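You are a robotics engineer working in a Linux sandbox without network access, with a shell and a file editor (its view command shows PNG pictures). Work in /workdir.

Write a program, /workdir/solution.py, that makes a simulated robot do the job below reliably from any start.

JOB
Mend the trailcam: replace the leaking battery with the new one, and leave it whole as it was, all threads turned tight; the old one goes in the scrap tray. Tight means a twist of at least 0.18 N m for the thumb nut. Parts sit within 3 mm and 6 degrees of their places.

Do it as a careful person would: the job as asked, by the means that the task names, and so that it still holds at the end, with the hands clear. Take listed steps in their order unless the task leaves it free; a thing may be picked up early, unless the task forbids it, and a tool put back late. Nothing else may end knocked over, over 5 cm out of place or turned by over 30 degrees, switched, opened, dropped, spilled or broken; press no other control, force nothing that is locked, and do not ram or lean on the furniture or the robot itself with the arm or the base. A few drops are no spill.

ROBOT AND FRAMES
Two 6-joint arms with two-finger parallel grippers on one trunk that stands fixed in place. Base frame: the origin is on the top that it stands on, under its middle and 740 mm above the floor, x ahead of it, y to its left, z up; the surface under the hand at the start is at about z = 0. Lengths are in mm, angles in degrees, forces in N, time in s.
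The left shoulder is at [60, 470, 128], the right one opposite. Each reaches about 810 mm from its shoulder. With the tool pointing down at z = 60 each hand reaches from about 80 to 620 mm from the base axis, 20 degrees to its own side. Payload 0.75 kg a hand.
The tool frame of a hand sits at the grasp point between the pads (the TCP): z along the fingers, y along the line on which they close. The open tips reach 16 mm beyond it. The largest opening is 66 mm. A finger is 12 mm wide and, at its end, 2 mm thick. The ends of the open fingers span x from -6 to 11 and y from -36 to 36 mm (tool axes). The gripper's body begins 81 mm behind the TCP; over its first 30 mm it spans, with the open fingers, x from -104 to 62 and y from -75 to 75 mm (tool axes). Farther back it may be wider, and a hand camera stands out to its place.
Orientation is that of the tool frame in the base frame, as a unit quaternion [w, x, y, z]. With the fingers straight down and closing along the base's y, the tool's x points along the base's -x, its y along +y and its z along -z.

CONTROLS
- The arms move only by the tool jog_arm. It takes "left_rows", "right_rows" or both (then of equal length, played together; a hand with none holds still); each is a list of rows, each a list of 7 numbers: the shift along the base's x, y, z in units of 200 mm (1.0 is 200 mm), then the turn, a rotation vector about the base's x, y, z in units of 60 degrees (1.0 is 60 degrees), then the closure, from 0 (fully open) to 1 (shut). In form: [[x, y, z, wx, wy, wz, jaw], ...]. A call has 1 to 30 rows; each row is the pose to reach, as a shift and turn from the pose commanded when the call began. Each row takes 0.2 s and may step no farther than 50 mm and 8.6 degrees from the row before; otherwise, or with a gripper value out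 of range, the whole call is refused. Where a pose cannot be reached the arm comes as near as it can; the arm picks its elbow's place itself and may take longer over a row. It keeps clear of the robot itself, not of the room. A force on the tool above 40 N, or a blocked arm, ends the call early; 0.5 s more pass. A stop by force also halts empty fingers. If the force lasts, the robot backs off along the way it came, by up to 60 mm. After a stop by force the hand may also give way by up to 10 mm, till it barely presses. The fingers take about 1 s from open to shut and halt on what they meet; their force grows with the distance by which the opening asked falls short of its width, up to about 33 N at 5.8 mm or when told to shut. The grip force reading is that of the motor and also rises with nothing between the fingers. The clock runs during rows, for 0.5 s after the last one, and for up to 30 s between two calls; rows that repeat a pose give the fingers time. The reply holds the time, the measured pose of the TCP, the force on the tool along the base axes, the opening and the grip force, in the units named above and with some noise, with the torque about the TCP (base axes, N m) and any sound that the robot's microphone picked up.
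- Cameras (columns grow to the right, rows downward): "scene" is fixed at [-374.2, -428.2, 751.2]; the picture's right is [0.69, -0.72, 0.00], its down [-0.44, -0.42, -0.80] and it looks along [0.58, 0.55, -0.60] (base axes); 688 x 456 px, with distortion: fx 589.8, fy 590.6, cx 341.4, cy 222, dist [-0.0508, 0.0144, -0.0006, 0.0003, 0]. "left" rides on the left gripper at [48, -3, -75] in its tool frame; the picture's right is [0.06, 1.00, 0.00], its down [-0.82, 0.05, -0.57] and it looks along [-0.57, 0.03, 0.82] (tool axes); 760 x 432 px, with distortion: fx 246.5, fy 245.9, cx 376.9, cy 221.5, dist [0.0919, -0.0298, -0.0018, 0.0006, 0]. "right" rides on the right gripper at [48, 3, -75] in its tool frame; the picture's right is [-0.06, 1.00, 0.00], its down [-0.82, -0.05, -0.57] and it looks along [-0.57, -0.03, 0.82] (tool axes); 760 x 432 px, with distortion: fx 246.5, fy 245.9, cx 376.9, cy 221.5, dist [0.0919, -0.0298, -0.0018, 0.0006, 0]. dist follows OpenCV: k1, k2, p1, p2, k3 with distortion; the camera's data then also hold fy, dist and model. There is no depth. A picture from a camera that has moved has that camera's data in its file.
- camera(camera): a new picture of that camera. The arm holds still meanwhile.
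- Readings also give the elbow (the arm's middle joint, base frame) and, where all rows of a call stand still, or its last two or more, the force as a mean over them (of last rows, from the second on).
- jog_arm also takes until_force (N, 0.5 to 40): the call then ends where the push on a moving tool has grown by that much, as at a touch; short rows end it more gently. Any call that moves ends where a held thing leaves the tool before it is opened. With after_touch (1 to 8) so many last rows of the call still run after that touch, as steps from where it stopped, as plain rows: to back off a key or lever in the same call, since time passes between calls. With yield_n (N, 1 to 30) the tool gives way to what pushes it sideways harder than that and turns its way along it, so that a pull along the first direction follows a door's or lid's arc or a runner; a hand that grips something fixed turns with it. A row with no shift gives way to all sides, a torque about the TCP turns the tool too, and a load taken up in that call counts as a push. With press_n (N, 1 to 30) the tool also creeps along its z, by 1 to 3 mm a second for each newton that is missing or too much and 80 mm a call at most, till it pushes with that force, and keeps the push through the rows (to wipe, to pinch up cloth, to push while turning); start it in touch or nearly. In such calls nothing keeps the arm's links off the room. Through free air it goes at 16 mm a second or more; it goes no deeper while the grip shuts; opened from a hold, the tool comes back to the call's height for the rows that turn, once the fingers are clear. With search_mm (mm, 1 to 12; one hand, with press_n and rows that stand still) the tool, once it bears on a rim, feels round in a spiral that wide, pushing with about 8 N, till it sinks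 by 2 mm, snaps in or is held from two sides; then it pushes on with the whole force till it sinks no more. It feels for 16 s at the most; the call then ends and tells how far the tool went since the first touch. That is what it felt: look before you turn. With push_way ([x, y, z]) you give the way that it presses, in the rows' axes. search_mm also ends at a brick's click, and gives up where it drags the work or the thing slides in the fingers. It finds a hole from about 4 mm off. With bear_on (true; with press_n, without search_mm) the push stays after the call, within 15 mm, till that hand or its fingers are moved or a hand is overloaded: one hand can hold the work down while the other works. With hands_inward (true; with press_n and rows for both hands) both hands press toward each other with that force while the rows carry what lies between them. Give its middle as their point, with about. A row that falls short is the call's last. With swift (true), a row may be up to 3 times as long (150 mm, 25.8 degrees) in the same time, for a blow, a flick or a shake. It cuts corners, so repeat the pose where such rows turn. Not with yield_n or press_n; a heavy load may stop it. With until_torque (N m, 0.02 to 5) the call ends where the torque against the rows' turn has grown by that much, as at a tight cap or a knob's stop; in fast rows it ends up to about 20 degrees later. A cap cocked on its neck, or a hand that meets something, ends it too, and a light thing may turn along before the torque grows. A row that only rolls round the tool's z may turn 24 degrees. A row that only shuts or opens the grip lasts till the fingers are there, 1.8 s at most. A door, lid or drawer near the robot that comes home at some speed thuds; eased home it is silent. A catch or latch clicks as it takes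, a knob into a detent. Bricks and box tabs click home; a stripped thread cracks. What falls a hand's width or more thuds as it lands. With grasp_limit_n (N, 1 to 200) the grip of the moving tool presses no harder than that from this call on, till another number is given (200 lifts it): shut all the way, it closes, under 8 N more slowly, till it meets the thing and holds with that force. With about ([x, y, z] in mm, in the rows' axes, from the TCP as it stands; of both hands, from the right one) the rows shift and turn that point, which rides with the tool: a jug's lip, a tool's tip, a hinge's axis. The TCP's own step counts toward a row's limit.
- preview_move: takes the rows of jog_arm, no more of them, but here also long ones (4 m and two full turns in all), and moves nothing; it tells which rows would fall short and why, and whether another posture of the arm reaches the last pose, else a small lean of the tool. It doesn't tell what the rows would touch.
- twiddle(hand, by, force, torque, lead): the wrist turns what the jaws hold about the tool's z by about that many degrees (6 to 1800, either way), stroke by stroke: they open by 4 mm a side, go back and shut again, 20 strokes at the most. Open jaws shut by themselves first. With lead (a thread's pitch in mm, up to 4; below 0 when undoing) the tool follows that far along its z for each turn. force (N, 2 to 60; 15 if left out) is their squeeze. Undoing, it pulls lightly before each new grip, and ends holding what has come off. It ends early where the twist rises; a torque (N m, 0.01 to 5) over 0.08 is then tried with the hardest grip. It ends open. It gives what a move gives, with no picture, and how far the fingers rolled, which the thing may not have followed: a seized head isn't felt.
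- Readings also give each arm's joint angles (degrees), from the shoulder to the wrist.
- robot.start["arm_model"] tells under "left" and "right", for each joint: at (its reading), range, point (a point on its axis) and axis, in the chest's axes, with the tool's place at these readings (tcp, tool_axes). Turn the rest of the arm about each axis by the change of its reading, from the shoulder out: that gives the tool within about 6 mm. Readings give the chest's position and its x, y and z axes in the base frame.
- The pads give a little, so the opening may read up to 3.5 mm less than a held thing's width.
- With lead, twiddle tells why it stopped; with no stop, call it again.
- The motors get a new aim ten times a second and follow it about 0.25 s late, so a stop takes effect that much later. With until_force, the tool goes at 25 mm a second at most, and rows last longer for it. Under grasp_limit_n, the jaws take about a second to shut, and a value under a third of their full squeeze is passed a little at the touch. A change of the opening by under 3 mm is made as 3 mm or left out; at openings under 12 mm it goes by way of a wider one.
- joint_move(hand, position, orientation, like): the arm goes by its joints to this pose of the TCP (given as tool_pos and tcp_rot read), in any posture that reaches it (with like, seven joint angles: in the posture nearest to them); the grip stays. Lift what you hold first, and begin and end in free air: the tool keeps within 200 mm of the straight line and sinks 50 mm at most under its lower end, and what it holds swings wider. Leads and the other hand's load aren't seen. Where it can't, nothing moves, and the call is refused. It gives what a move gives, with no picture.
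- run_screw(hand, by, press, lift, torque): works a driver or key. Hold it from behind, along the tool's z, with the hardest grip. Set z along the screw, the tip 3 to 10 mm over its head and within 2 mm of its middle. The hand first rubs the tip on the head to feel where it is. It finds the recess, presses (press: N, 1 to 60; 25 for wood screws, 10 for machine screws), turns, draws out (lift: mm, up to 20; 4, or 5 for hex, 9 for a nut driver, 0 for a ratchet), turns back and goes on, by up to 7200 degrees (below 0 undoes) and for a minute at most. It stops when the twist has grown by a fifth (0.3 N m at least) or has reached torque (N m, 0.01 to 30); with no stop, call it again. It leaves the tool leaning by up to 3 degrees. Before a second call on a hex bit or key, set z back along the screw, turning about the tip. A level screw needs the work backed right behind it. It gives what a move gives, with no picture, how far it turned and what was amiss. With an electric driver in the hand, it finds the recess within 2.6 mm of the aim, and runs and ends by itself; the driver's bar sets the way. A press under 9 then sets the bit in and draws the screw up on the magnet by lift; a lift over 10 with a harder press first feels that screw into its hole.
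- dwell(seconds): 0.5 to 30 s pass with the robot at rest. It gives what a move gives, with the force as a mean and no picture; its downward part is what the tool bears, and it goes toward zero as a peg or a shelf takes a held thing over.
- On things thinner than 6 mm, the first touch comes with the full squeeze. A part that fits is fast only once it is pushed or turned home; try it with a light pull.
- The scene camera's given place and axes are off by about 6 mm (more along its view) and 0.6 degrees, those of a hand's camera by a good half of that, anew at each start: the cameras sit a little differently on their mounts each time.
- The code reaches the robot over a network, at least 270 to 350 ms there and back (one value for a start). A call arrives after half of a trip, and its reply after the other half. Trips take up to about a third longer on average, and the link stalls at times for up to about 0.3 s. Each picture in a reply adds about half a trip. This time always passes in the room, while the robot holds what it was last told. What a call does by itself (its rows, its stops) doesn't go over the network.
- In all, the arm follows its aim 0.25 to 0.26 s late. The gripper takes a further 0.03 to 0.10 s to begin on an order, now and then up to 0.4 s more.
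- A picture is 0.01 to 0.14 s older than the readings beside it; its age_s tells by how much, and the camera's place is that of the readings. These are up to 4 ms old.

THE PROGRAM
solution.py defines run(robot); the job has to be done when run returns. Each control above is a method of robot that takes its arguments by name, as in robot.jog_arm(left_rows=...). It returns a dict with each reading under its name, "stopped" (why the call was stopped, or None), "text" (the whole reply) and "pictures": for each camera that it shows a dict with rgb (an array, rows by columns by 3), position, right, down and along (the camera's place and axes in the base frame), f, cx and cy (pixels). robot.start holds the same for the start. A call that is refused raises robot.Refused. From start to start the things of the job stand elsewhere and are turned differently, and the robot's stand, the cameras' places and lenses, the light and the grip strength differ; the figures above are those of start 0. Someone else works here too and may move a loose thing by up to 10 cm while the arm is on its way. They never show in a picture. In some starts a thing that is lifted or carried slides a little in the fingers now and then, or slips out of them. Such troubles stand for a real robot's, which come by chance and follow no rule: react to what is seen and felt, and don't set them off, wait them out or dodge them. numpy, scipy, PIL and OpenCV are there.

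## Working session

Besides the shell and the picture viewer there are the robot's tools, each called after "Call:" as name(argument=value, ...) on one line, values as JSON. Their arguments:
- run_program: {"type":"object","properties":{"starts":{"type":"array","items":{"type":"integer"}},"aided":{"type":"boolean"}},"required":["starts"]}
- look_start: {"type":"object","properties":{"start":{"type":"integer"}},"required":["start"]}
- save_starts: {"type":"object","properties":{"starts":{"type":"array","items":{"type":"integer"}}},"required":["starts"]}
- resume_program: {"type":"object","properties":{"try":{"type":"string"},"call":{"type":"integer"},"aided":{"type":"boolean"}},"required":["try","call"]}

Start 0 reads:
time: 0.0
left_tool_pos: [300.7, 469.5, 326.1]
left_tcp_rot: [-0.005, -0.001, 1.0, 0.001]
left_contact_force: [0.3, 0.8, 0.4]
left_ft_torque: [-0.01, 0.02, -0.03]
left_finger_gap: 66.0
left_grip_force: 0.2
left_joint angles: [0.1, -19.1, 0.0, 90.7, -0.1, 109.1, 0.2]
left_elbow: [18.0, 470.0, 431.0]
right_tool_pos: [297.3, -189.9, 332.6]
right_tcp_rot: [-0.005, -0.003, 1.0, -0.004]
right_contact_force: [-0.3, -0.2, 1.0]
right_ft_torque: [-0.03, -0.02, 0.04]
right_finger_gap: 66.0
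right_grip_force: 0.0
right_joint angles: [49.7, 6.2, 0.0, 61.8, 0.2, 112.8, 49.4]
right_elbow: [118.9, -399.8, 420.0]
chest position: [0.1, 0.1, 128.0]
chest axes: [[1.0, -0.0004, 0.0], [0.0004, 1.0, 0.0], [0.0, 0.0, 1.0]]
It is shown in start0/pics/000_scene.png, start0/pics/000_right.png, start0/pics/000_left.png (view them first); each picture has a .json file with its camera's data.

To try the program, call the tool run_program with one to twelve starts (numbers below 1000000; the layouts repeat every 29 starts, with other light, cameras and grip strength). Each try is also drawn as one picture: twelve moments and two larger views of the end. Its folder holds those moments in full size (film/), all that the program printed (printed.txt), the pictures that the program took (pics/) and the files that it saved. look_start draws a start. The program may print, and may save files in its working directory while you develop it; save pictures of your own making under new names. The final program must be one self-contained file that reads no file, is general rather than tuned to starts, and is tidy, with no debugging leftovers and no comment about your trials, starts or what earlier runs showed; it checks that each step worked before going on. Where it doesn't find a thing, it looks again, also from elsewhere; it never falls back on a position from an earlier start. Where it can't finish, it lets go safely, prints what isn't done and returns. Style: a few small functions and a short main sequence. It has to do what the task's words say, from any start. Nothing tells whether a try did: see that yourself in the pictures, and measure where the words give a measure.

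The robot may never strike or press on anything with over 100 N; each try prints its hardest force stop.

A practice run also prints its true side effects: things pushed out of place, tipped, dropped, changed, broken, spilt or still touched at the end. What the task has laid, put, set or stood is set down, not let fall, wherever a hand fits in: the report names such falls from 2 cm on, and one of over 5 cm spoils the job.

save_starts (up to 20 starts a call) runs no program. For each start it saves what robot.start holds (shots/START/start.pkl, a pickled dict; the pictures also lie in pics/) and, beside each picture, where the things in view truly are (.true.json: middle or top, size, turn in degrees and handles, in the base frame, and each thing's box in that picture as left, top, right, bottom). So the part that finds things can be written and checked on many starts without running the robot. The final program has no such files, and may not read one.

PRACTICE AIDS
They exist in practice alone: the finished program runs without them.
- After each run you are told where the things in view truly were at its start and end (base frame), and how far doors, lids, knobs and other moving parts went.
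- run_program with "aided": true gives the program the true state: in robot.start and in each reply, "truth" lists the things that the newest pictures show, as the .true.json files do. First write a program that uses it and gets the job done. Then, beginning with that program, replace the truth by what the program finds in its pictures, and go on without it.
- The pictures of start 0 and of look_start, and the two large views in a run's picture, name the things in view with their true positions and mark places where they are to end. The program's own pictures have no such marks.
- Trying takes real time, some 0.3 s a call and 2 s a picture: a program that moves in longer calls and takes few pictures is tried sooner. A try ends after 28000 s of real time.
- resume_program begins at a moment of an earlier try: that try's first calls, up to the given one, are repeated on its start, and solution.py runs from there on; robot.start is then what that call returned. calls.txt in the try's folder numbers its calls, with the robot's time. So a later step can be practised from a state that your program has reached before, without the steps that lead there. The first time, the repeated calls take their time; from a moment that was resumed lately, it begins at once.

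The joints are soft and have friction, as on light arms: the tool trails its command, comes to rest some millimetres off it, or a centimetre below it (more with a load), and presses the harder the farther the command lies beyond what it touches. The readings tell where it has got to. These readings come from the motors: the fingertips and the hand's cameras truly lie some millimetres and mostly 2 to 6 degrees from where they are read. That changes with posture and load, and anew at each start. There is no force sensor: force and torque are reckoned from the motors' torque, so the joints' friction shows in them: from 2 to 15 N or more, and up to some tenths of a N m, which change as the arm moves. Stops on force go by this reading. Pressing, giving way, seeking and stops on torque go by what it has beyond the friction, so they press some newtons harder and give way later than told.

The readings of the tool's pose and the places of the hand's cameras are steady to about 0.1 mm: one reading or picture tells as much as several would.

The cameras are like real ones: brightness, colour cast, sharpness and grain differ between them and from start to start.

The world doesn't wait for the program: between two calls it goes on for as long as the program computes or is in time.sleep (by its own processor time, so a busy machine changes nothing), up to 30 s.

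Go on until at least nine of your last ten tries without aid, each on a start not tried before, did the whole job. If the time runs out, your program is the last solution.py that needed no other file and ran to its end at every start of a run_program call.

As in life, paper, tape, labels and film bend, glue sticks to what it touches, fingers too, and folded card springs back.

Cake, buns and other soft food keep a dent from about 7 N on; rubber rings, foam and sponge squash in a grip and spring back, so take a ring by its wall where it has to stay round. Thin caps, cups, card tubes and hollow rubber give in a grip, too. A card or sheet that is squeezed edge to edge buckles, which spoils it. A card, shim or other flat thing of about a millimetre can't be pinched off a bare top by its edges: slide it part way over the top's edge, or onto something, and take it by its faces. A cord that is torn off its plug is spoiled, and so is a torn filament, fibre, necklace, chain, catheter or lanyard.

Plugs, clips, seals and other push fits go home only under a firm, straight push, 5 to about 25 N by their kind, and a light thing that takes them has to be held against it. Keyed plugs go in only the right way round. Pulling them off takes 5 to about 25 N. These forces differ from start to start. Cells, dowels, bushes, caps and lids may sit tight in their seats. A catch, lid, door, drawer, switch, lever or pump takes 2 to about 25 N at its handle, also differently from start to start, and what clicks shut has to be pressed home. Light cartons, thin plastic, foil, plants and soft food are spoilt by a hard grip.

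```bash
cd /workdir; ls -laR . | head -50; cat start0/pics/*.json; nproc; free -g
```

```text
.:
total 16
drwxr-xr-x  4 agent agent 4096 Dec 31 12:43 .
drwxr-xr-x 22 root  root  4096 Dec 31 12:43 ..
drwxr-xr-x  2 agent agent 4096 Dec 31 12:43 pics
drwxr-xr-x  3 agent agent 4096 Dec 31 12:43 start0

./pics:
total 8
drwxr-xr-x 2 agent agent 4096 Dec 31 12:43 .
drwxr-xr-x 4 agent agent 4096 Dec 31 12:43 ..

./start0:
total 12
drwxr-xr-x 3 agent agent 4096 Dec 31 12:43 .
drwxr-xr-x 4 agent agent 4096 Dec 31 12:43 ..
drwxr-xr-x 2 agent agent 4096 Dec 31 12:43 pics

./start0/pics:
total 1136
drwxr-xr-x 2 agent agent   4096 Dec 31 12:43 .
drwxr-xr-x 3 agent agent   4096 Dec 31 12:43 ..
-rw-r--r-- 1 agent agent    273 Jan  1  1970 000_left.json
-rw-r--r-- 1 agent agent 351626 Jan  1  1970 000_left.png
-rw-r--r-- 1 agent agent    277 Jan  1  1970 000_right.json
-rw-r--r-- 1 agent agent 313160 Jan  1  1970 000_right.png
-rw-r--r-- 1 agent agent    274 Jan  1  1970 000_scene.json
-rw-r--r-- 1 agent agent 471913 Jan  1  1970 000_scene.png
{"position": [253.8, 466.4, 400.3], "right": [-0.061, 0.9981, 0.0027], "down": [0.8224, 0.0488, 0.5668], "along": [0.5657, 0.0368, -0.8239], "f": 246.5, "cx": 376.9, "cy": 221.5, "fy": 245.9, "dist": [0.0919, -0.0298, -0.0018, 0.0006, 0], "model": "radial", "age_s": 0.029}{"position": [249.8, -187.1, 407.8], "right": [0.0553, 0.9985, -0.0083], "down": [0.8224, -0.0408, 0.5675], "along": [0.5663, -0.0382, -0.8233], "f": 246.5, "cx": 376.9, "cy": 221.5, "fy": 245.9, "dist": [0.0919, -0.0298, -0.0018, 0.0006, 0], "model": "radial", "age_s": 0.044}{"position": [-374.2, -428.2, 751.2], "right": [0.6908, -0.723, 0.0], "down": [-0.4361, -0.4166, -0.7977], "along": [0.5767, 0.551, -0.6031], "f": 589.8, "cx": 341.4, "cy": 222.0, "fy": 590.6, "dist": [-0.0508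, 0.0144, -0.0006, 0.0003, 0], "model": "radial", "age_s": 0.104}2
               total        used        free      shared  buff/cache   available
Mem:               3           0           3           0           0           3
Swap:              0           0           0
```

View /workdir/start0/pics/000_scene.png

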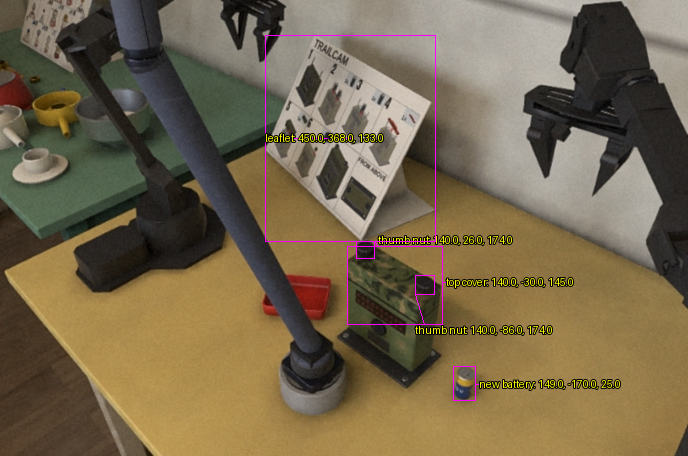

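View /workdir/start0/pics/000_right.png

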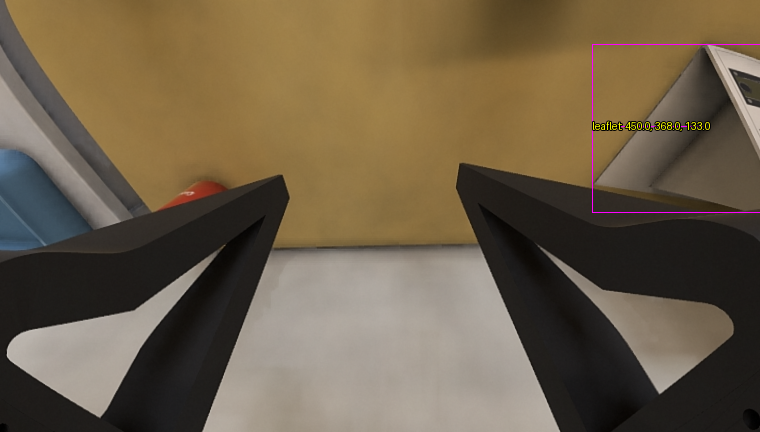

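View /workdir/start0/pics/000_left.png

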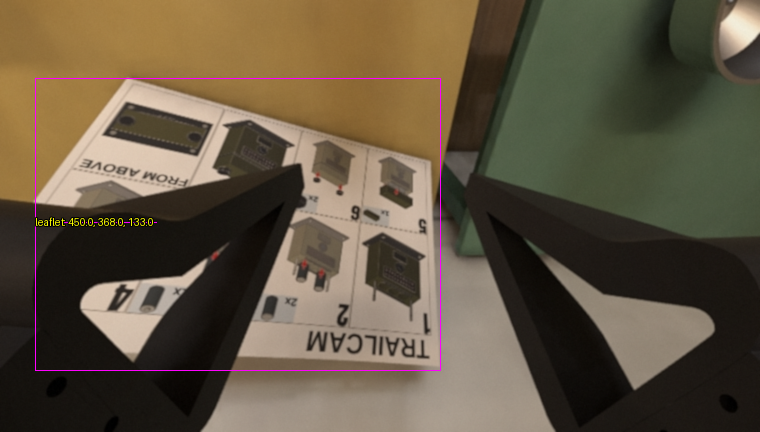

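Call:
save_starts(starts=[0,1,2,3,4,5,6,7,8,9,10,11,12,13,14])

```text
shots/0: start.pkl, pics/000_scene.true.json, pics/000_right.true.json, pics/000_left.true.json
shots/1: start.pkl, pics/000_scene.true.json, pics/000_right.true.json, pics/000_left.true.json
shots/2: start.pkl, pics/000_scene.true.json, pics/000_right.true.json, pics/000_left.true.json
shots/3: start.pkl, pics/000_scene.true.json, pics/000_right.true.json, pics/000_left.true.json
shots/4: start.pkl, pics/000_scene.true.json, pics/000_right.true.json, pics/000_left.true.json
shots/5: start.pkl, pics/000_scene.true.json, pics/000_right.true.json, pics/000_left.true.json
shots/6: start.pkl, pics/000_scene.true.json, pics/000_right.true.json, pics/000_left.true.json
shots/7: start.pkl, pics/000_scene.true.json, pics/000_right.true.json, pics/000_left.true.json
shots/8: start.pkl, pics/000_scene.true.json, pics/000_right.true.json, pics/000_left.true.json
shots/9: start.pkl, pics/000_scene.true.json, pics/000_right.true.json, pics/000_left.true.json
shots/10: start.pkl, pics/000_scene.true.json, pics/000_right.true.json, pics/000_left.true.json
shots/11: start.pkl, pics/000_scene.true.json, pics/000_right.true.json, pics/000_left.true.json
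shots/12: start.pkl, pics/000_scene.true.json, pics/000_right.true.json, pics/000_left.true.json
shots/13: start.pkl, pics/000_scene.true.json, pics/000_right.true.json, pics/000_left.true.json
shots/14: start.pkl, pics/000_scene.true.json, pics/000_right.true.json, pics/000_left.true.json
```

Call:
look_start(start=1)

```text
time: 0.0
left_tool_pos: [326.4, 474.7, 333.6]
left_tcp_rot: [-0.006, -0.001, 1.0, 0.001]
left_contact_force: [0.9, -0.5, -0.5]
left_ft_torque: [0.0, -0.01, 0.0]
left_finger_gap: 66.0
left_grip_force: 0.0
left_joint angles: [-0.9, -13.9, 0.0, 84.5, -0.1, 110.1, -0.9]
left_elbow: [45.8, 470.0, 434.1]
right_tool_pos: [300.8, -469.8, 325.2]
right_tcp_rot: [-0.005, 0.001, 1.0, 0.0]
right_contact_force: [-0.3, 0.4, 0.5]
right_ft_torque: [0.04, -0.01, 0.01]
right_finger_gap: 66.0
right_grip_force: 0.1
right_joint angles: [0.1, -19.1, 0.0, 90.9, 0.0, 108.9, 0.1]
right_elbow: [18.1, -470.0, 431.0]
chest position: [-0.1, -0.2, 128.0]
chest axes: [[1.0, 0.0, 0.0], [0.0, 1.0, 0.0], [0.0, 0.0, 1.0]]
pictures: runs/002_start1/pics/000_scene.png, runs/002_start1/pics/000_right.png, runs/002_start1/pics/000_left.png
```

Call:
save_starts(starts=[15,16,17,18,19,20,21,22,23,24,25,26,27,28])

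```text
shots/15: start.pkl, pics/000_scene.true.json, pics/000_right.true.json, pics/000_left.true.json
shots/16: start.pkl, pics/000_scene.true.json, pics/000_right.true.json, pics/000_left.true.json
shots/17: start.pkl, pics/000_scene.true.json, pics/000_right.true.json, pics/000_left.true.json
shots/18: start.pkl, pics/000_scene.true.json, pics/000_right.true.json, pics/000_left.true.json
shots/19: start.pkl, pics/000_scene.true.json, pics/000_right.true.json, pics/000_left.true.json
shots/20: start.pkl, pics/000_scene.true.json, pics/000_right.true.json, pics/000_left.true.json
shots/21: start.pkl, pics/000_scene.true.json, pics/000_right.true.json, pics/000_left.true.json
shots/22: start.pkl, pics/000_scene.true.json, pics/000_right.true.json, pics/000_left.true.json
shots/23: start.pkl, pics/000_scene.true.json, pics/000_right.true.json, pics/000_left.true.json
shots/24: start.pkl, pics/000_scene.true.json, pics/000_right.true.json, pics/000_left.true.json
shots/25: start.pkl, pics/000_scene.true.json, pics/000_right.true.json, pics/000_left.true.json
shots/26: start.pkl, pics/000_scene.true.json, pics/000_right.true.json, pics/000_left.true.json
shots/27: start.pkl, pics/000_scene.true.json, pics/000_right.true.json, pics/000_left.true.json
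shots/28: start.pkl, pics/000_scene.true.json, pics/000_right.true.json, pics/000_left.true.json
```

```bash
cd /workdir; ls shots/0 shots/0/pics; cat shots/0/pics/*.true.json; echo; python3 -c "
import pickle
d=pickle.load(open('shots/0/start.pkl','rb'))
for k,v in d.items():
    if k=='pictures':
        for c,p in v.items(): print(c,{a:(b if a!='rgb' else b.shape) for a,b in p.items()})
    else: print(k,repr(v))
"; python3 -V; pip list 2>/dev/null
```

```text
shots/0:
pics
start.pkl

shots/0/pics:
000_left.json
000_left.png
000_left.true.json
000_right.json
000_right.png
000_right.true.json
000_scene.json
000_scene.png
000_scene.true.json
{"time_s": 0.0, "things": [{"name": "new battery", "centre": [149.0, -170.0, 25.0], "size": [26.0, 26.0, 50.0], "yaw": -37.0, "tilt": 0, "foot_top_z": [0.0, 50.0]}, {"name": "top cover", "centre": [140.0, -30.0, 145.0], "size": [136.0, 52.0, 40.0], "yaw": -90.0, "tilt": 0, "foot_top_z": [125.0, 165.0]}, {"name": "thumb nut", "centre": [140.0, 26.0, 174.0], "size": [27.0, 27.0, 18.0], "yaw": -90.0, "tilt": 0, "foot_top_z": [165.0, 182.0]}, {"name": "thumb nut", "centre": [140.0, -86.0, 174.0], "size": [27.0, 27.0, 18.0], "yaw": -90.0, "tilt": 0, "foot_top_z": [165.0, 182.0]}, {"name": "leaflet", "centre": [450.0, 368.0, 133.0], "size": [420.0, 193.0, 265.0], "yaw": -103.0, "tilt": 0, "foot_top_z": [0.0, 265.0], "box": [35, 78, 440, 370]}]}{"time_s": 0.0, "things": [{"name": "new battery", "centre": [149.0, -170.0, 25.0], "size": [26.0, 26.0, 50.0], "yaw": -37.0, "tilt": 0, "foot_top_z": [0.0, 50.0]}, {"name": "top cover", "centre": [140.0, -30.0, 145.0], "size": [136.0, 52.0, 40.0], "yaw": -90.0, "tilt": 0, "foot_top_z": [125.0, 165.0]}, {"name": "thumb nut", "centre": [140.0, 26.0, 174.0], "size": [27.0, 27.0, 18.0], "yaw": -90.0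, "tilt": 0, "foot_top_z": [165.0, 182.0]}, {"name": "thumb nut", "centre": [140.0, -86.0, 174.0], "size": [27.0, 27.0, 18.0], "yaw": -90.0, "tilt": 0, "foot_top_z": [165.0, 182.0]}, {"name": "leaflet", "centre": [450.0, 368.0, 133.0], "size": [420.0, 193.0, 265.0], "yaw": -103.0, "tilt": 0, "foot_top_z": [0.0, 265.0], "box": [592, 44, 813, 212]}]}{"time_s": 0.0, "things": [{"name": "new battery", "centre": [149.0, -170.0, 25.0], "size": [26.0, 26.0, 50.0], "yaw": -37.0, "tilt": 0, "foot_top_z": [0.0, 50.0], "box": [453, 366, 475, 400]}, {"name": "top cover", "centre": [140.0, -30.0, 145.0], "size": [136.0, 52.0, 40.0], "yaw": -90.0, "tilt": 0, "foot_top_z": [125.0, 165.0], "box": [347, 246, 442, 324]}, {"name": "thumb nut", "centre": [140.0, 26.0, 174.0], "size": [27.0, 27.0, 18.0], "yaw": -90.0, "tilt": 0, "foot_top_z": [165.0, 182.0], "box": [356, 241, 374, 258]}, {"name": "thumb nut", "centre": [140.0, -86.0, 174.0], "size": [27.0, 27.0, 18.0], "yaw": -90.0, "tilt": 0, "foot_top_z": [165.0, 182.0], "box": [415, 275, 434, 294]}, {"name": "leaflet", "centre": [450.0, 368.0, 133.0], "size": [420.0, 193.0, 265.0], "yaw": -103.0, "tilt": 0, "foot_top_z": [0.0, 265.0], "box": [265, 35, 435, 241]}]}
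stopped None
text 'time: 0.0\nleft_tool_pos: [300.7, 469.5, 326.1]\nleft_tcp_rot: [-0.005, -0.001, 1.0, 0.001]\nleft_contact_force: [0.3, 0.8, 0.4]\nleft_ft_torque: [-0.01, 0.02, -0.03]\nleft_finger_gap: 66.0\nleft_grip_force: 0.2\nleft_joint angles: [0.1, -19.1, 0.0, 90.7, -0.1, 109.1, 0.2]\nleft_elbow: [18.0, 470.0, 431.0]\nright_tool_pos: [297.3, -189.9, 332.6]\nright_tcp_rot: [-0.005, -0.003, 1.0, -0.004]\nright_contact_force: [-0.3, -0.2, 1.0]\nright_ft_torque: [-0.03, -0.02, 0.04]\nright_finger_gap: 66.0\nright_grip_force: 0.0\nright_joint angles: [49.7, 6.2, 0.0, 61.8, 0.2, 112.8, 49.4]\nright_elbow: [118.9, -399.8, 420.0]\nchest position: [0.1, 0.1, 128.0]\nchest axes: [[1.0, -0.0004, 0.0], [0.0004, 1.0, 0.0], [0.0, 0.0, 1.0]]'
time 0.0
left_tool_pos [300.7, 469.5, 326.1]
left_tcp_rot [-0.005, -0.001, 1.0, 0.001]
left_contact_force [0.3, 0.8, 0.4]
left_ft_torque [-0.01, 0.02, -0.03]
left_finger_gap 66.0
left_grip_force 0.2
left_joint angles [0.1, -19.1, 0.0, 90.7, -0.1, 109.1, 0.2]
left_elbow [18.0, 470.0, 431.0]
right_tool_pos [297.3, -189.9, 332.6]
right_tcp_rot [-0.005, -0.003, 1.0, -0.004]
right_contact_force [-0.3, -0.2, 1.0]
right_ft_torque [-0.03, -0.02, 0.04]
right_finger_gap 66.0
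right_grip_force 0.0
right_joint angles [49.7, 6.2, 0.0, 61.8, 0.2, 112.8, 49.4]
right_elbow [118.9, -399.8, 420.0]
chest position [0.1, 0.1, 128.0]
chest axes [[1.0, -0.0004, 0.0], [0.0004, 1.0, 0.0], [0.0, 0.0, 1.0]]
scene {'position': array([-374.2, -428.2,  751.2]), 'right': array([ 0.6908, -0.723 ,  0.    ]), 'down': array([-0.4361, -0.4166, -0.7977]), 'along': array([ 0.5767,  0.551 , -0.6031]), 'f': 589.8, 'cx': 341.4, 'cy': 222.0, 'fy': 590.6, 'dist': array([-0.0508,  0.0144, -0.0006,  0.0003,  0.    ]), 'model': 'radial', 'age_s': 0.104, 'rgb': (456, 688, 3)}
right {'position': array([ 249.8, -187.1,  407.8]), 'right': array([ 0.0553,  0.9985, -0.0083]), 'down': array([ 0.8224, -0.0408,  0.5675]), 'along': array([ 0.5663, -0.0382, -0.8233]), 'f': 246.5, 'cx': 376.9, 'cy': 221.5, 'fy': 245.9, 'dist': array([ 0.0919, -0.0298, -0.0018,  0.0006,  0.    ]), 'model': 'radial', 'age_s': 0.044, 'rgb': (432, 760, 3)}
left {'position': array([253.8, 466.4, 400.3]), 'right': array([-0.061 ,  0.9981,  0.0027]), 'down': array([0.8224, 0.0488, 0.5668]), 'along': array([ 0.5657,  0.0368, -0.8239]), 'f': 246.5, 'cx': 376.9, 'cy': 221.5, 'fy': 245.9, 'dist': array([ 0.0919, -0.0298, -0.0018,  0.0006,  0.    ]), 'model': 'radial', 'age_s': 0.029, 'rgb': (432, 760, 3)}
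arm_model {'left': {'at': [0.11, -19.11, 0.01, 90.68, -0.07, 109.09, 0.15], 'range': [[-175.0, 175.0], [-104.0, 70.0], [0.0, 0.0], [2.0, 178.0], [-175.0, 175.0], [-105.0, 126.0], [-175.0, 175.0]], 'point': [[60.0, 470.0, -48.0], [60.0, 470.0, 0.0], [60.0, 470.0, 0.0], [18.0, 470.1, 303.0], [207.8, 469.7, 366.2], [302.7, 469.5, 397.8], [301.4, 469.7, 293.1]], 'axis': [[0.0, 0.0, -1.0], [0.0019, 1.0, 0.0], [0.0, 0.0, 0.0], [0.0019, 1.0, 0.0], [-0.9487, 0.0018, -0.3161], [0.0015, 1.0, 0.0011], [0.0116, -0.0011, 0.9999]], 'slides': [False, False, False, False, False, False, False], 'tcp': [300.4, 469.8, 198.1], 'tool_axes': [[-0.9999, -0.0019, 0.0108], [-0.0019, 1.0, 0.0011], [-0.0108, 0.0011, -0.9999]]}, 'right': {'at': [49.66, 6.22, 0.0, 61.78, 0.19, 112.79, 49.38], 'range': [[-175.0, 175.0], [-104.0, 70.0], [0.0, 0.0], [2.0, 178.0], [-175.0, 175.0], [-105.0, 126.0], [-175.0, 175.0]], 'point': [[60.0, -470.0, -48.0], [60.0, -470.0, 0.0], [60.0, -470.0, 0.0], [119.4, -400.1, 291.8], [239.4, -258.8, 366.8], [299.4, -188.1, 404.2], [298.2, -189.0, 299.5]], 'axis': [[0.0, 0.0, 1.0], [-0.7622, 0.6474, 0.0], [0.0, 0.0, 0.0], [-0.7622, 0.6474, 0.0], [0.6002, 0.7066, 0.3747], [-0.763, 0.6464, 0.0031], [-0.0112, -0.0085, -0.9999]], 'slides': [False, False, False, False, False, False, False], 'tcp': [297.3, -189.8, 204.5], 'tool_axes': [[-0.9999, -0.0053, 0.0105], [-0.0054, 1.0, -0.0084], [-0.0104, -0.0085, -0.9999]]}}
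Python 3.13.15
```

View /workdir/runs/002_start1/pics/000_scene.png

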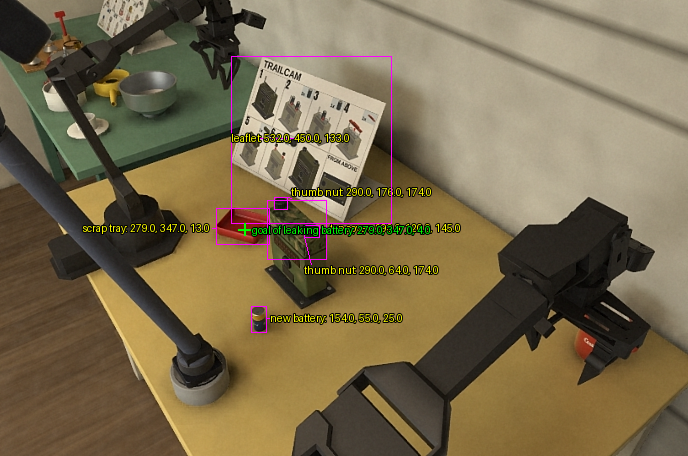

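```bash
cd /workdir; python3 -c "
import json,pickle,numpy as np
for s in range(29):
    t=json.load(open(f'shots/{s}/pics/000_scene.true.json'))
    d=pickle.load(open(f'shots/{s}/start.pkl','rb'))
    print(s,'L',d['left_tool_pos'],'R',d['right_tool_pos'],'cam',d['pictures']['scene']['position'],d['pictures']['scene']['f'],d['pictures']['scene']['rgb'].shape,d['pictures']['left']['f'],d['pictures']['left']['rgb'].shape)
    for x in t['things']:
        print('    ',x['name'],x['centre'],x['size'],x['yaw'],x['foot_top_z'],{k:v for k,v in x.items() if k not in('name','centre','size','yaw','tilt','foot_top_z','box')})
"
python3 -c "
from PIL import Image,ImageDraw
for k in range(0,29,6):
    M=Image.new('RGB',(688*3,456*2))
    for i,s in enumerate(range(k,min(k+6,29))):
        im=Image.open(f'/workdir/shots/{s}/pics/000_scene.png').convert('RGB'); ImageDraw.Draw(im).text((5,5),str(s),fill='red')
        M.paste(im,((i%3)*688,(i//3)*456))
    M.save(f'/workdir/pics/m{k}.png')
"
```

```text
0 L [300.7, 469.5, 326.1] R [297.3, -189.9, 332.6] cam [-374.2 -428.2  751.2] 589.8 (456, 688, 3) 246.5 (432, 760, 3)
     new battery [149.0, -170.0, 25.0] [26.0, 26.0, 50.0] -37.0 [0.0, 50.0] {}
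     top cover [140.0, -30.0, 145.0] [136.0, 52.0, 40.0] -90.0 [125.0, 165.0] {}
     thumb nut [140.0, 26.0, 174.0] [27.0, 27.0, 18.0] -90.0 [165.0, 182.0] {}
     thumb nut [140.0, -86.0, 174.0] [27.0, 27.0, 18.0] -90.0 [165.0, 182.0] {}
     leaflet [450.0, 368.0, 133.0] [420.0, 193.0, 265.0] -103.0 [0.0, 265.0] {}
1 L [326.4, 474.7, 333.6] R [300.8, -469.8, 325.2] cam [-182.1 -681.1  885.5] 589.8 (456, 688, 3) 246.5 (432, 760, 3)
     new battery [154.0, 55.0, 25.0] [26.0, 26.0, 50.0] -15.0 [0.0, 50.0] {}
     top cover [290.0, 120.0, 145.0] [136.0, 52.0, 40.0] -90.0 [125.0, 165.0] {}
     thumb nut [290.0, 176.0, 174.0] [27.0, 27.0, 18.0] -90.0 [165.0, 182.0] {}
     thumb nut [290.0, 64.0, 174.0] [27.0, 27.0, 18.0] -90.0 [165.0, 182.0] {}Traceback (most recent call last):
  File "<string>", line 8, in <module>
    print('    ',x['name'],x['centre'],x['size'],x['yaw'],x['foot_top_z'],{k:v for k,v in x.items() if k not in('name','centre','size','yaw','tilt','foot_top_z','box')})
                           ~^^^^^^^^^^
KeyError: 'centre'
```

View /workdir/pics/m0.png

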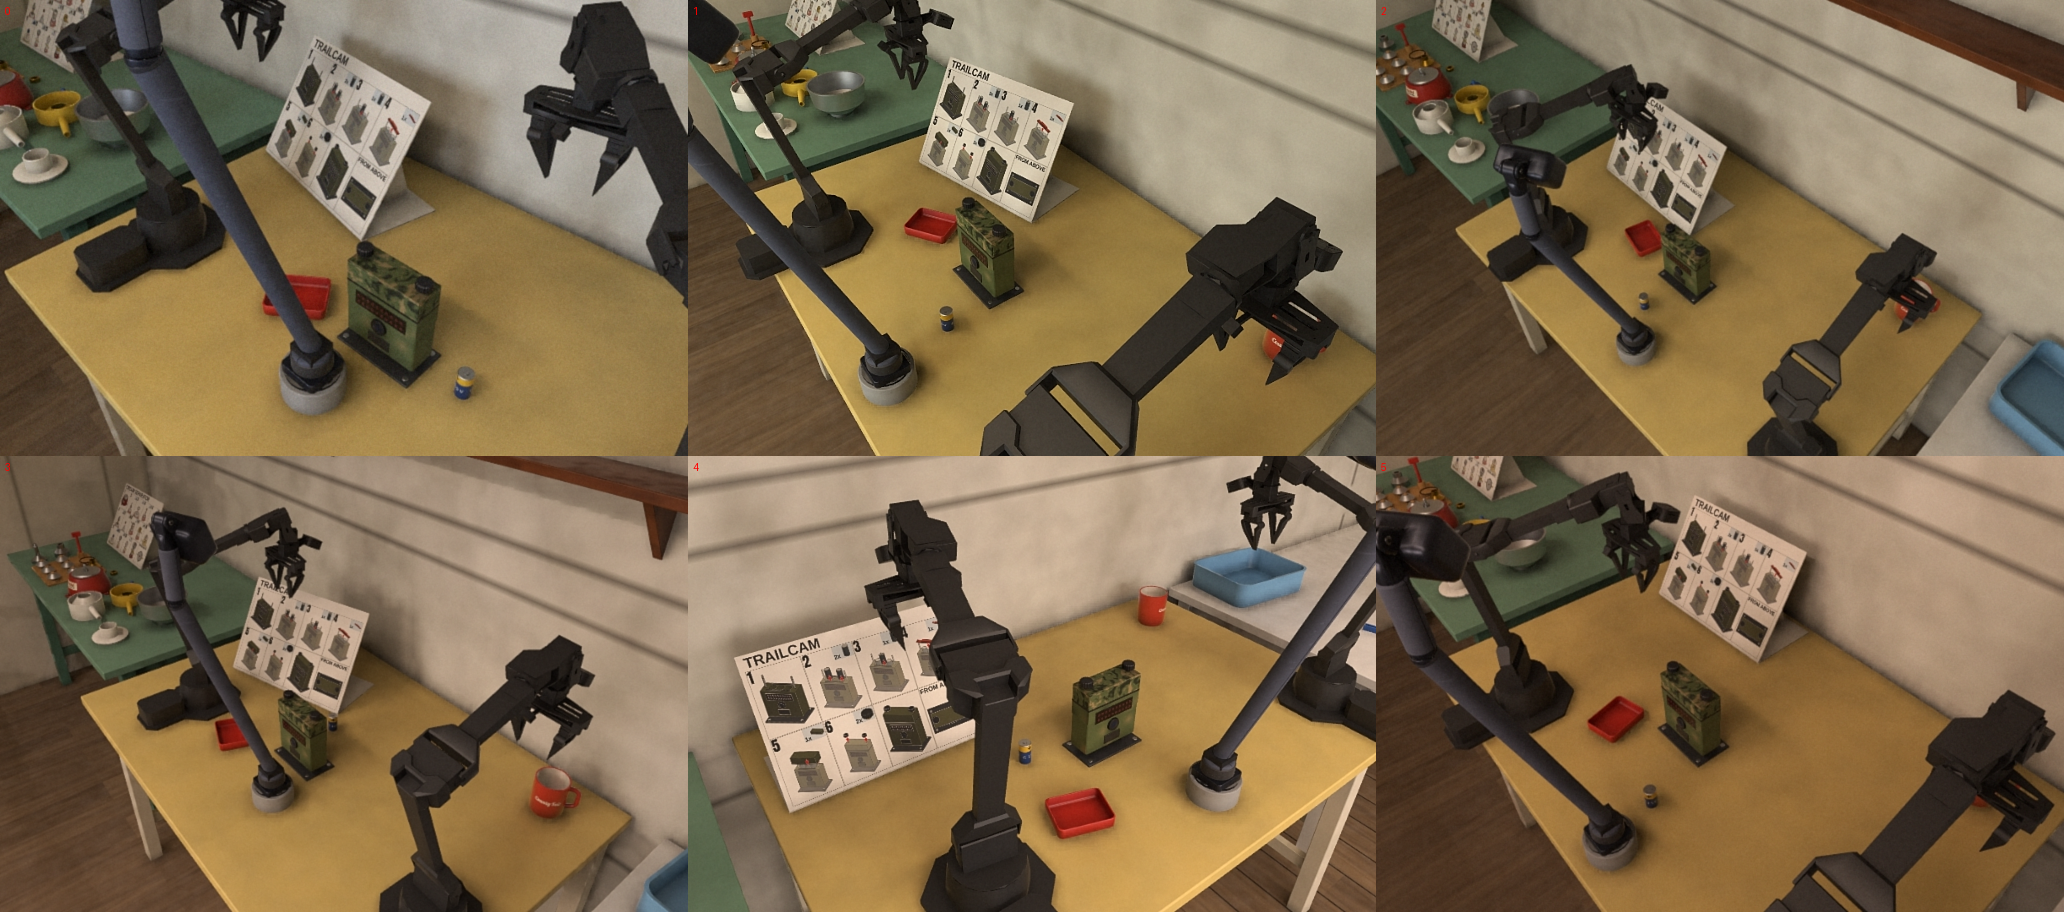

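```bash
cd /workdir; python3 -c "
import json,pickle,numpy as np
for s in range(29):
    t=json.load(open(f'shots/{s}/pics/000_scene.true.json'))
    d=pickle.load(open(f'shots/{s}/start.pkl','rb'))
    r=lambda v:[int(round(a)) for a in v]
    o=f\"{s} L{r(d['left_tool_pos'])} R{r(d['right_tool_pos'])} cam{r(d['pictures']['scene']['position'])} f{d['pictures']['scene']['f']},{d['pictures']['left']['f']}\"
    for x in t['things']:
        if x['name']=='thumb nut': continue
        o+=f\" | {x['name'][:5]} {r(x.get('centre',x.get('top',[0]))[:2])} {int(x.get('yaw',999))}\"
    print(o)
    if s==1: print([x for x in t['things'] if 'centre' not in x],[k for k in t])
print(set((x['name'],tuple(x['size']),tuple(x.get('foot_top_z',[]))) for s in range(29) for x in json.load(open(f'shots/{s}/pics/000_scene.true.json'))['things']))
"
```

```text
0 L[301, 470, 326] R[297, -190, 333] cam[-374, -428, 751] f589.8,246.5 | new b [149, -170] -37 | top c [140, -30] -90 | leafl [450, 368] -103
1 L[326, 475, 334] R[301, -470, 325] cam[-182, -681, 886] f589.8,246.5 | new b [154, 55] -15 | top c [290, 120] -90 | cam s [279, 347] -58 | leafl [532, 450] -77 | scrap [279, 347] -58
[{'name': 'cam scrap', 'top': [279.0, 347.0, 4.0], 'size': [104.0, 79.0], 'yaw': -58.0}] ['time_s', 'things']
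2 L[285, 306, 333] R[301, -470, 325] cam[-407, -696, 1314] f589.8,246.5 | new b [99, 87] 165 | top c [240, 70] -90 | cam s [251, 267] 75 | leafl [457, 391] -92 | scrap [251, 267] 75 | mug [598, -443] -60
3 L[299, 365, 333] R[301, -470, 325] cam[-518, -907, 1040] f589.8,246.5 | new b [277, 123] -124 | top c [140, 70] -90 | cam s [39, 262] -111 | leafl [364, 393] -75 | mug [498, -443] -60 | scrap [39, 262] -111
4 L[330, 419, 333] R[301, -469, 325] cam[-484, 777, 800] f589.8,246.5 | new b [290, 237] -164 | top c [240, 70] -90 | cam s [101, 249] -108 | leafl [513, 471] -91 | mug [598, -443] -60 | scrap [101, 249] -108
5 L[293, 300, 333] R[301, -470, 325] cam[-227, -607, 1001] f589.8,246.5 | new b [117, 34] -137 | top c [290, 120] -90 | cam s [185, 271] 14 | scrap [185, 271] 14
6 L[272, 226, 333] R[301, -470, 325] cam[-337, -520, 932] f589.8,246.5 | new b [316, -9] 40 | top c [240, 70] -90 | cam s [307, 236] -80 | scrap [307, 236] -80 | mug [598, -443] -60 | leafl [539, 476] -92
7 L[311, 433, 333] R[301, -470, 325] cam[-305, -581, 941] f567.2,246.5 | new b [313, 68] -49 | top c [190, 120] -90 | cam s [122, 307] -161 | leafl [524, 431] -81 | mug [548, -393] -60 | scrap [122, 307] -161
8 L[303, 352, 333] R[301, -470, 325] cam[-307, 872, 1292] f589.8,246.5 | new b [143, -161] -46 | top c [140, 70] -90 | cam s [83, 251] 7 | leafl [434, 401] -91 | mug [498, -443] -60 | scrap [83, 251] 7
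9 L[308, 176, 332] R[301, -469, 325] cam[-261, 837, 927] f554.8,246.5 | new b [-2, -174] -57 | top c [190, 20] -90 | cam s [174, 285] -78 | scrap [174, 285] -78 | mug [548, -493] -60 | leafl [474, 413] -105
10 L[263, 326, 378] R[301, -470, 325] cam[-632, -456, 752] f589.8,246.5 | new b [128, 62] -74 | top c [290, 120] -90 | cam s [257, 343] -101 | scrap [257, 343] -101 | leafl [522, 446] -102
11 L[344, 395, 333] R[301, -470, 325] cam[-318, 562, 983] f589.8,246.5 | new b [129, 106] -96 | top c [290, 120] -90 | cam s [215, 258] 3 | leafl [625, 394] -83 | scrap [215, 258] 3
12 L[268, 322, 354] R[301, -470, 326] cam[6, -718, 960] f541.2,246.5 | new b [167, 245] -82 | top c [240, 120] -90 | cam s [76, 162] 67 | mug [598, -393] -60 | leafl [568, 461] -78 | scrap [76, 162] 67
13 L[328, 389, 333] R[300, -470, 325] cam[-489, -569, 908] f522.2,246.5 | new b [242, 32] 63 | top c [140, 70] -90 | cam s [14, 304] -98 | leafl [391, 383] -96 | mug [498, -443] -60
14 L[312, 386, 334] R[301, -470, 325] cam[-281, 823, 1277] f589.8,246.5 | new b [271, 184] -102 | top c [140, 70] -90 | cam s [177, 230] 64 | leafl [432, 361] -92 | mug [498, -443] -60 | scrap [177, 230] 64
15 L[281, 310, 333] R[301, -469, 325] cam[-17, 710, 1080] f589.8,246.5 | new b [155, -68] -59 | top c [290, 120] -90 | cam s [226, 261] 53 | scrap [226, 261] 53 | leafl [574, 420] -108
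16 L[309, 326, 333] R[300, -470, 325] cam[-350, -863, 1151] f589.8,246.5 | new b [173, 59] 43 | top c [290, 120] -90 | cam s [283, 287] -134 | scrap [283, 287] -134 | leafl [625, 410] -84
17 L[265, 324, 369] R[300, -470, 325] cam[-162, -566, 1018] f589.8,246.5 | new b [182, -132] -30 | top c [240, 120] -90 | cam s [358, 335] -119 | scrap [358, 335] -119 | mug [598, -393] -60
18 L[279, 218, 333] R[300, -470, 325] cam[-16, 640, 1072] f589.8,246.5 | new b [179, -124] 62 | top c [290, 70] -90 | cam s [244, 254] -54 | scrap [244, 254] -54 | leafl [511, 373] -111 | mug [648, -443] -60
19 L[275, 316, 333] R[301, -470, 325] cam[-322, -427, 1062] f589.8,246.5 | new b [267, 62] 62 | top c [140, 70] -90 | cam s [197, 203] -100 | leafl [406, 421] -94 | mug [498, -443] -60 | scrap [197, 203] -100
20 L[304, 351, 369] R[301, -470, 325] cam[157, 1273, 1063] f586.3,246.5 | new b [120, 187] 5 | top c [290, 120] -90 | cam s [230, 271] -177 | scrap [230, 271] -177 | leafl [597, 440] -107
21 L[281, 311, 359] R[301, -470, 325] cam[-237, 573, 1063] f482.8,246.5 | new b [191, 223] -26 | top c [140, 70] -90 | cam s [58, 230] -90 | leafl [369, 355] -102 | mug [498, -443] -60 | scrap [58, 230] -90
22 L[294, 297, 333] R[301, -470, 325] cam[-296, 1105, 1156] f589.8,246.5 | new b [113, 118] -55 | top c [240, 70] -90 | scrap [141, 265] -53 | leafl [537, 460] -107 | mug [598, -443] -60
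23 L[300, 292, 333] R[300, -470, 325] cam[-29, 740, 962] f557.8,246.5 | new b [329, 58] -67 | top c [240, 70] -90 | cam s [259, 298] -130 | scrap [259, 298] -130 | leafl [549, 398] -90 | mug [598, -443] -60
24 L[292, 299, 333] R[301, -470, 325] cam[-254, -690, 805] f589.8,246.5 | new b [318, 221] -158 | top c [240, 70] -90 | cam s [281, 384] -111 | scrap [281, 384] -111 | leafl [533, 435] -88 | mug [598, -443] -60
25 L[265, 324, 334] R[300, -470, 325] cam[-759, -702, 1114] f589.8,246.5 | new b [138, -175] -45 | top c [140, 70] -90 | cam s [59, 270] 68 | leafl [386, 477] -101 | mug [498, -443] -60 | scrap [59, 270] 68
26 L[313, 400, 333] R[301, -470, 325] cam[168, 997, 525] f528.6,246.5 | new b [215, 257] -131 | top c [190, 120] -90 | cam s [101, 268] -129 | leafl [417, 328] -107 | mug [548, -393] -60 | scrap [101, 268] -129
27 L[319, 336, 333] R[301, -470, 325] cam[-652, -713, 1135] f589.8,246.5 | new b [287, 46] -14 | top c [140, 70] -90 | cam s [75, 225] -170 | leafl [354, 383] -98 | mug [498, -443] -60 | scrap [75, 225] -170
28 L[262, 390, 333] R[301, -470, 325] cam[-392, -815, 1177] f589.8,246.5 | new b [165, -163] -155 | top c [190, 120] -90 | cam s [138, 281] -62 | leafl [488, 403] -81 | scrap [138, 281] -62 | mug [548, -393] -60
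{('scrap tray', (110.0, 85.0, 25.0), (0.0, 25.0)), ('new battery', (26.0, 26.0, 50.0), (0.0, 50.0)), ('top cover', (136.0, 52.0, 40.0), (125.0, 165.0)), ('cam scrap', (104.0, 79.0), ()), ('mug', (112.0, 78.0, 95.0), (0.0, 95.0)), ('thumb nut', (27.0, 27.0, 18.0), (165.0, 182.0)), ('leaflet', (420.0, 193.0, 265.0), (0.0, 265.0))}
```

```bash
cd /workdir; python3 -c "
from PIL import Image,ImageDraw
M=Image.new('RGB',(1500,900))
im=Image.open('shots/4/pics/000_scene.png').crop((40,140,310,360)).resize((1080,880),Image.LANCZOS)
im.save('pics/leaf4.png')
"
```

```text
(no output)
```

View /workdir/pics/leaf4.png

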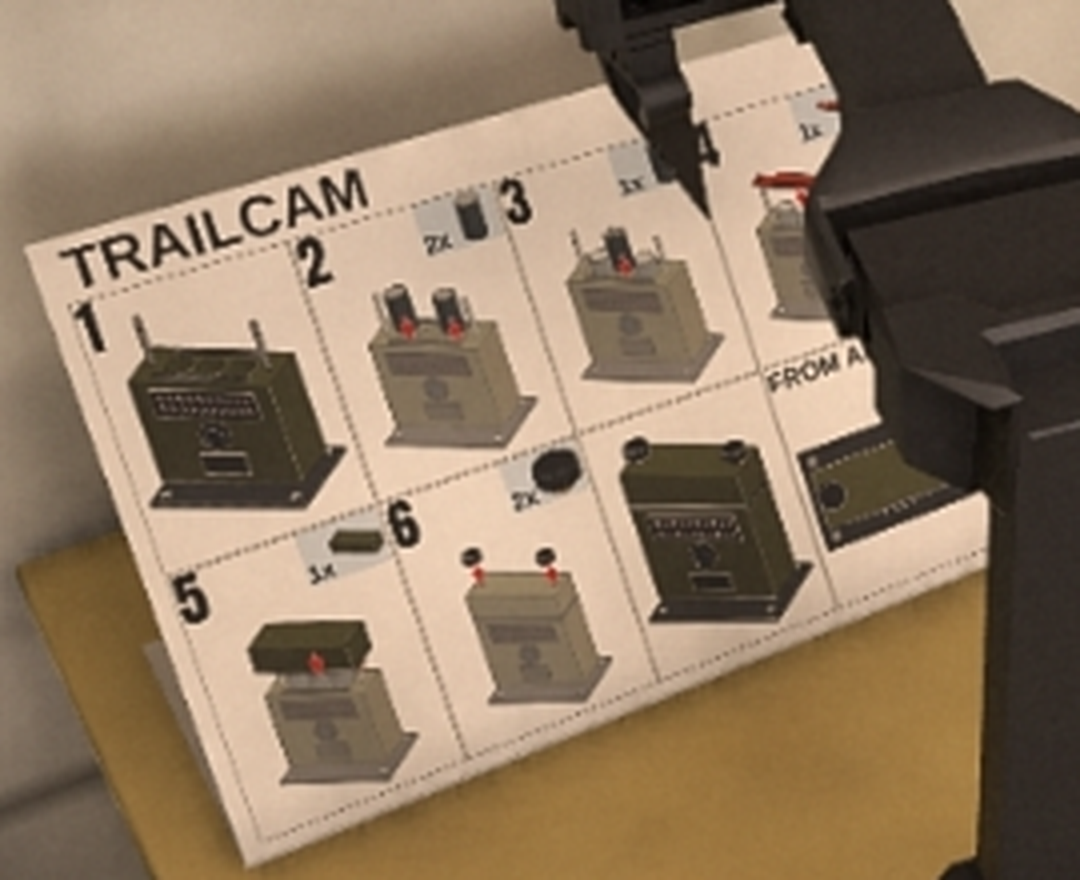

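```bash
mkdir -p /workdir/dev; cd /workdir; cat > dev/lib0.py <<'EOF'
import numpy as np, pickle, cv2
from scipy.spatial.transform import Rotation as Rot

def quat_R(q): return Rot.from_quat([q[1],q[2],q[3],q[0]]).as_matrix()
def down(yaw, pitch=0.0):
    """tool down; tool x points along heading `yaw`; pitch about tool y"""
    a=np.radians(yaw); x=np.array([np.cos(a),np.sin(a),0]); z=np.array([0,0,-1.]); y=np.cross(z,x)
    return np.c_[x,y,z]@Rot.from_euler('y',pitch,degrees=True).as_matrix()
LOG=[]
class Arm:
    def __init__(s,robot,side):
        s.robot=robot; s.side=side; s.last=robot.start
        s.cp=s.p.copy(); s.cR=s.R.copy(); s.jaw=0.0
    @property
    def p(s): return np.array(s.last[s.side+'_tool_pos'],float)
    @property
    def R(s): return quat_R(s.last[s.side+'_tcp_rot'])
    def g(s,k): return s.last[s.side+'_'+k]
    def note(s,tag,r):
        s.last=r
        e=Rot.from_matrix(s.R@s.cR.T).as_rotvec(degrees=True)
        print(f"{tag} t={r['time']} p={s.p} dp={np.round(s.p-s.cp,1)} dR={np.round(e,1)} F={s.g('contact_force')} T={s.g('ft_torque')} gap={s.g('finger_gap')} gf={s.g('grip_force')} stop={r['stopped']} pics={list(r.get('pictures',{}))}")
        LOG.append((tag,{k:v for k,v in r.items()},s.cp.copy(),s.cR.copy()))
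    def go(s,p=None,R=None,jaw=None,step=30,hold=0,tag='go',**kw):
        p=s.cp if p is None else np.array(p,float); R=s.cR if R is None else R
        jaw=s.jaw if jaw is None else jaw
        d=p-s.cp; w=Rot.from_matrix(R@s.cR.T).as_rotvec(degrees=True)
        n=int(max(1,np.ceil(np.linalg.norm(d)/step),np.ceil(np.linalg.norm(w)/7.5)))
        n=min(n,30-hold)
        rows=[[*(d*k/n/200),*(w*k/n/60),jaw] for k in list(range(1,n+1))+[n]*hold]
        r=s.robot.jog_arm(**{s.side+'_rows':[[float(v) for v in x] for x in rows]},**kw)
        s.cp=p.copy(); s.cR=R.copy(); s.jaw=jaw
        s.note(tag,r); return r
    def look(s,cam=None):
        r=s.robot.camera(camera=cam or s.side)
        LOG.append(('look',r,s.cp.copy(),s.cR.copy()))
        return r
def dump(): pickle.dump(LOG,open('log.pkl','wb'))
EOF
cat dev/lib0.py > solution.py; cat >> solution.py <<'EOF'
def run(robot):
    a=Arm(robot,'left')
    print(robot.start.get('truth'))
    try:
        r=a.go([270,470,260],down(180,-20),hold=2); print(r['text']); print(r.keys())
        r=a.look(); print(r['text']); print(r.keys())
        a.go([330,420,200],down(180,-20),hold=2); a.look()
        a.go([330,520,200],down(180,-20),hold=2); a.look()
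        a.go([260,400,300],down(180),hold=2)
        a.go([240,170,300],down(90),hold=2); a.look()
        a.go([240,126,260],down(90),hold=2); a.look()
        a.go([240,70,260],down(90),hold=2); a.look()
        a.go([240,14,260],down(90),hold=2); a.look()
        a.go([240,14,215],down(90),hold=2); a.look()
        a.go([240,70,215],down(90),hold=2); a.look()
        a.go([240,126,215],down(90),hold=2); a.look()
        a.look('scene')
        for i in range(5): a.go(a.cp+[1,0,0])
        for i in range(8): a.go(a.cp+[-1,0,0])
        for i in range(5): a.go(a.cp+[0,1,0])
        for i in range(8): a.go(a.cp+[0,-1,0])
        for i in range(5): a.go(a.cp+[0,0,1])
        a.go(jaw=1,hold=5); a.look()
    finally: dump()
EOF
```

```text
(no output)
```

Call:
run_program(starts=[4], aided=true)

```text
start 4: the program ran to its end; ended at 66 s after 55 calls; force stops 0; side effects: none; picture: runs/004_start4/film.png
truly, at the start (base frame, mm): new battery middle [290.0, 237.0, 25.0], turned -164.0 degrees; top cover middle [240.0, 70.0, 145.0], turned -90.0 degrees; thumb nut middle [240.0, 126.0, 174.0], turned -90.0 degrees; thumb nut middle [240.0, 14.0, 174.0], turned -90.0 degrees; cam scrap top [101.0, 249.0, 4.0], turned -108.0 degrees; leaflet middle [513.0, 471.0, 133.0], turned -91.0 degrees; mug middle [598.0, -443.0, 48.0], turned -60.0 degrees; scrap tray middle [101.0, 249.0, 13.0], turned -108.0 degrees
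truly, at the end (base frame, mm): new battery middle [290.0, 237.0, 25.0], turned -164.0 degrees; top cover middle [240.0, 70.0, 145.0], turned -90.0 degrees; thumb nut middle [240.0, 126.0, 174.0], turned -90.0 degrees; thumb nut middle [240.0, 14.0, 174.0], turned -90.0 degrees; cam scrap top [101.0, 249.0, 4.0], turned -108.0 degrees; scrap tray middle [101.0, 249.0, 13.0], turned -108.0 degrees; mug middle [598.0, -443.0, 48.0], turned -60.0 degrees
.0 stop=None pics=[]
go t=46.1 p=[237.5 127.9 208.2] dp=[ 0.5 -1.1 -6.8] dR=[0.7 0.9 0. ] F=[7.2, -11.8, 3.6] T=[0.17, 0.08, 0.01] gap=66.0 gf=0.1 stop=None pics=[]
go t=47.2 p=[237.  128.8 208.1] dp=[ 0.  -1.2 -6.9] dR=[0.7 1.1 0. ] F=[7.0, -12.3, 3.7] T=[0.2, 0.12, -0.02] gap=66.0 gf=0.0 stop=None pics=[]
go t=48.3 p=[236.9 129.  208.6] dp=[-0.1 -2.  -6.4] dR=[0.6 0.9 0. ] F=[6.0, -11.9, 2.9] T=[0.04, 0.02, 0.01] gap=66.0 gf=0.1 stop=None pics=[]
go t=49.4 p=[236.7 129.3 208.9] dp=[-0.3 -0.7 -6.1] dR=[0.6 0.9 0. ] F=[5.3, -11.4, 3.3] T=[0.16, 0.05, -0.03] gap=66.0 gf=0.0 stop=None pics=[]
go t=50.4 p=[236.7 129.4 209. ] dp=[-0.3  0.4 -6. ] dR=[0.6 0.9 0. ] F=[2.7, -5.7, -0.4] T=[0.05, 0.04, 0.0] gap=66.0 gf=0.1 stop=None pics=[]
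go t=51.5 p=[236.7 129.4 209.1] dp=[-0.3  1.4 -5.9] dR=[0.6 0.9 0. ] F=[1.3, -2.4, -1.3] T=[-0.04, -0.01, -0.03] gap=66.0 gf=0.1 stop=None pics=[]
go t=52.6 p=[236.7 129.3 209.3] dp=[-0.3  2.3 -5.7] dR=[0.6 0.9 0. ] F=[-1.3, 3.0, -4.3] T=[-0.14, -0.1, -0.03] gap=66.0 gf=0.0 stop=None pics=[]
go t=53.7 p=[236.9 128.4 210.8] dp=[-0.1  2.4 -4.2] dR=[0.3 0.8 0. ] F=[-3.9, 7.0, -5.6] T=[-0.23, -0.14, -0.02] gap=66.0 gf=0.1 stop=None pics=[]
go t=54.8 p=[236.3 127.8 211. ] dp=[-0.7  2.8 -4. ] dR=[0.3 0.6 0. ] F=[-2.7, 6.3, -4.8] T=[-0.21, -0.09, -0.02] gap=66.0 gf=0.1 stop=None pics=[]
go t=55.9 p=[236.2 126.8 212.3] dp=[-0.8  2.8 -2.7] dR=[0.1 0.6 0. ] F=[-3.3, 9.8, -4.9] T=[-0.18, -0.11, -0.01] gap=66.0 gf=0.1 stop=None pics=[]
go t=57.0 p=[236.  126.3 212.2] dp=[-1.   3.3 -2.8] dR=[0.1 0.6 0. ] F=[-4.8, 9.3, -5.0] T=[-0.13, -0.07, 0.01] gap=66.0 gf=0.1 stop=None pics=[]
go t=58.1 p=[236.  125.6 213.2] dp=[-1.   2.6 -2.8] dR=[0.1 0.6 0. ] F=[-4.5, 9.6, -4.9] T=[-0.24, -0.09, -0.05] gap=66.0 gf=0.0 stop=None pics=[]
go t=59.1 p=[235.9 125.7 213.9] dp=[-1.1  2.7 -3.1] dR=[0.1 0.6 0. ] F=[-5.2, 9.1, -5.6] T=[-0.27, -0.11, 0.0] gap=66.0 gf=0.1 stop=None pics=[]
go t=60.2 p=[235.9 125.5 215.6] dp=[-1.1  2.5 -2.4] dR=[0.1 0.6 0. ] F=[-4.4, 9.7, -5.8] T=[-0.24, -0.11, -0.04] gap=66.0 gf=0.0 stop=None pics=[]
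go t=61.3 p=[236.  125.3 215.8] dp=[-1.   2.3 -3.2] dR=[0.1 0.6 0. ] F=[-4.8, 9.7, -4.8] T=[-0.22, -0.06, -0.02] gap=66.0 gf=0.1 stop=None pics=[]
go t=62.4 p=[236.1 125.2 217.1] dp=[-0.9  2.2 -2.9] dR=[0.1 0.6 0. ] F=[-5.5, 10.3, -6.0] T=[-0.23, -0.15, -0.04] gap=66.0 gf=0.1 stop=None pics=[]
go t=65.3 p=[236.2 124.9 217.5] dp=[-0.8  1.9 -2.5] dR=[0.  0.6 0. ] F=[-3.2, 5.5, -3.2] T=[0.07, 0.06, -0.06] gap=0.0 gf=23.2 stop=None pics=[]
```

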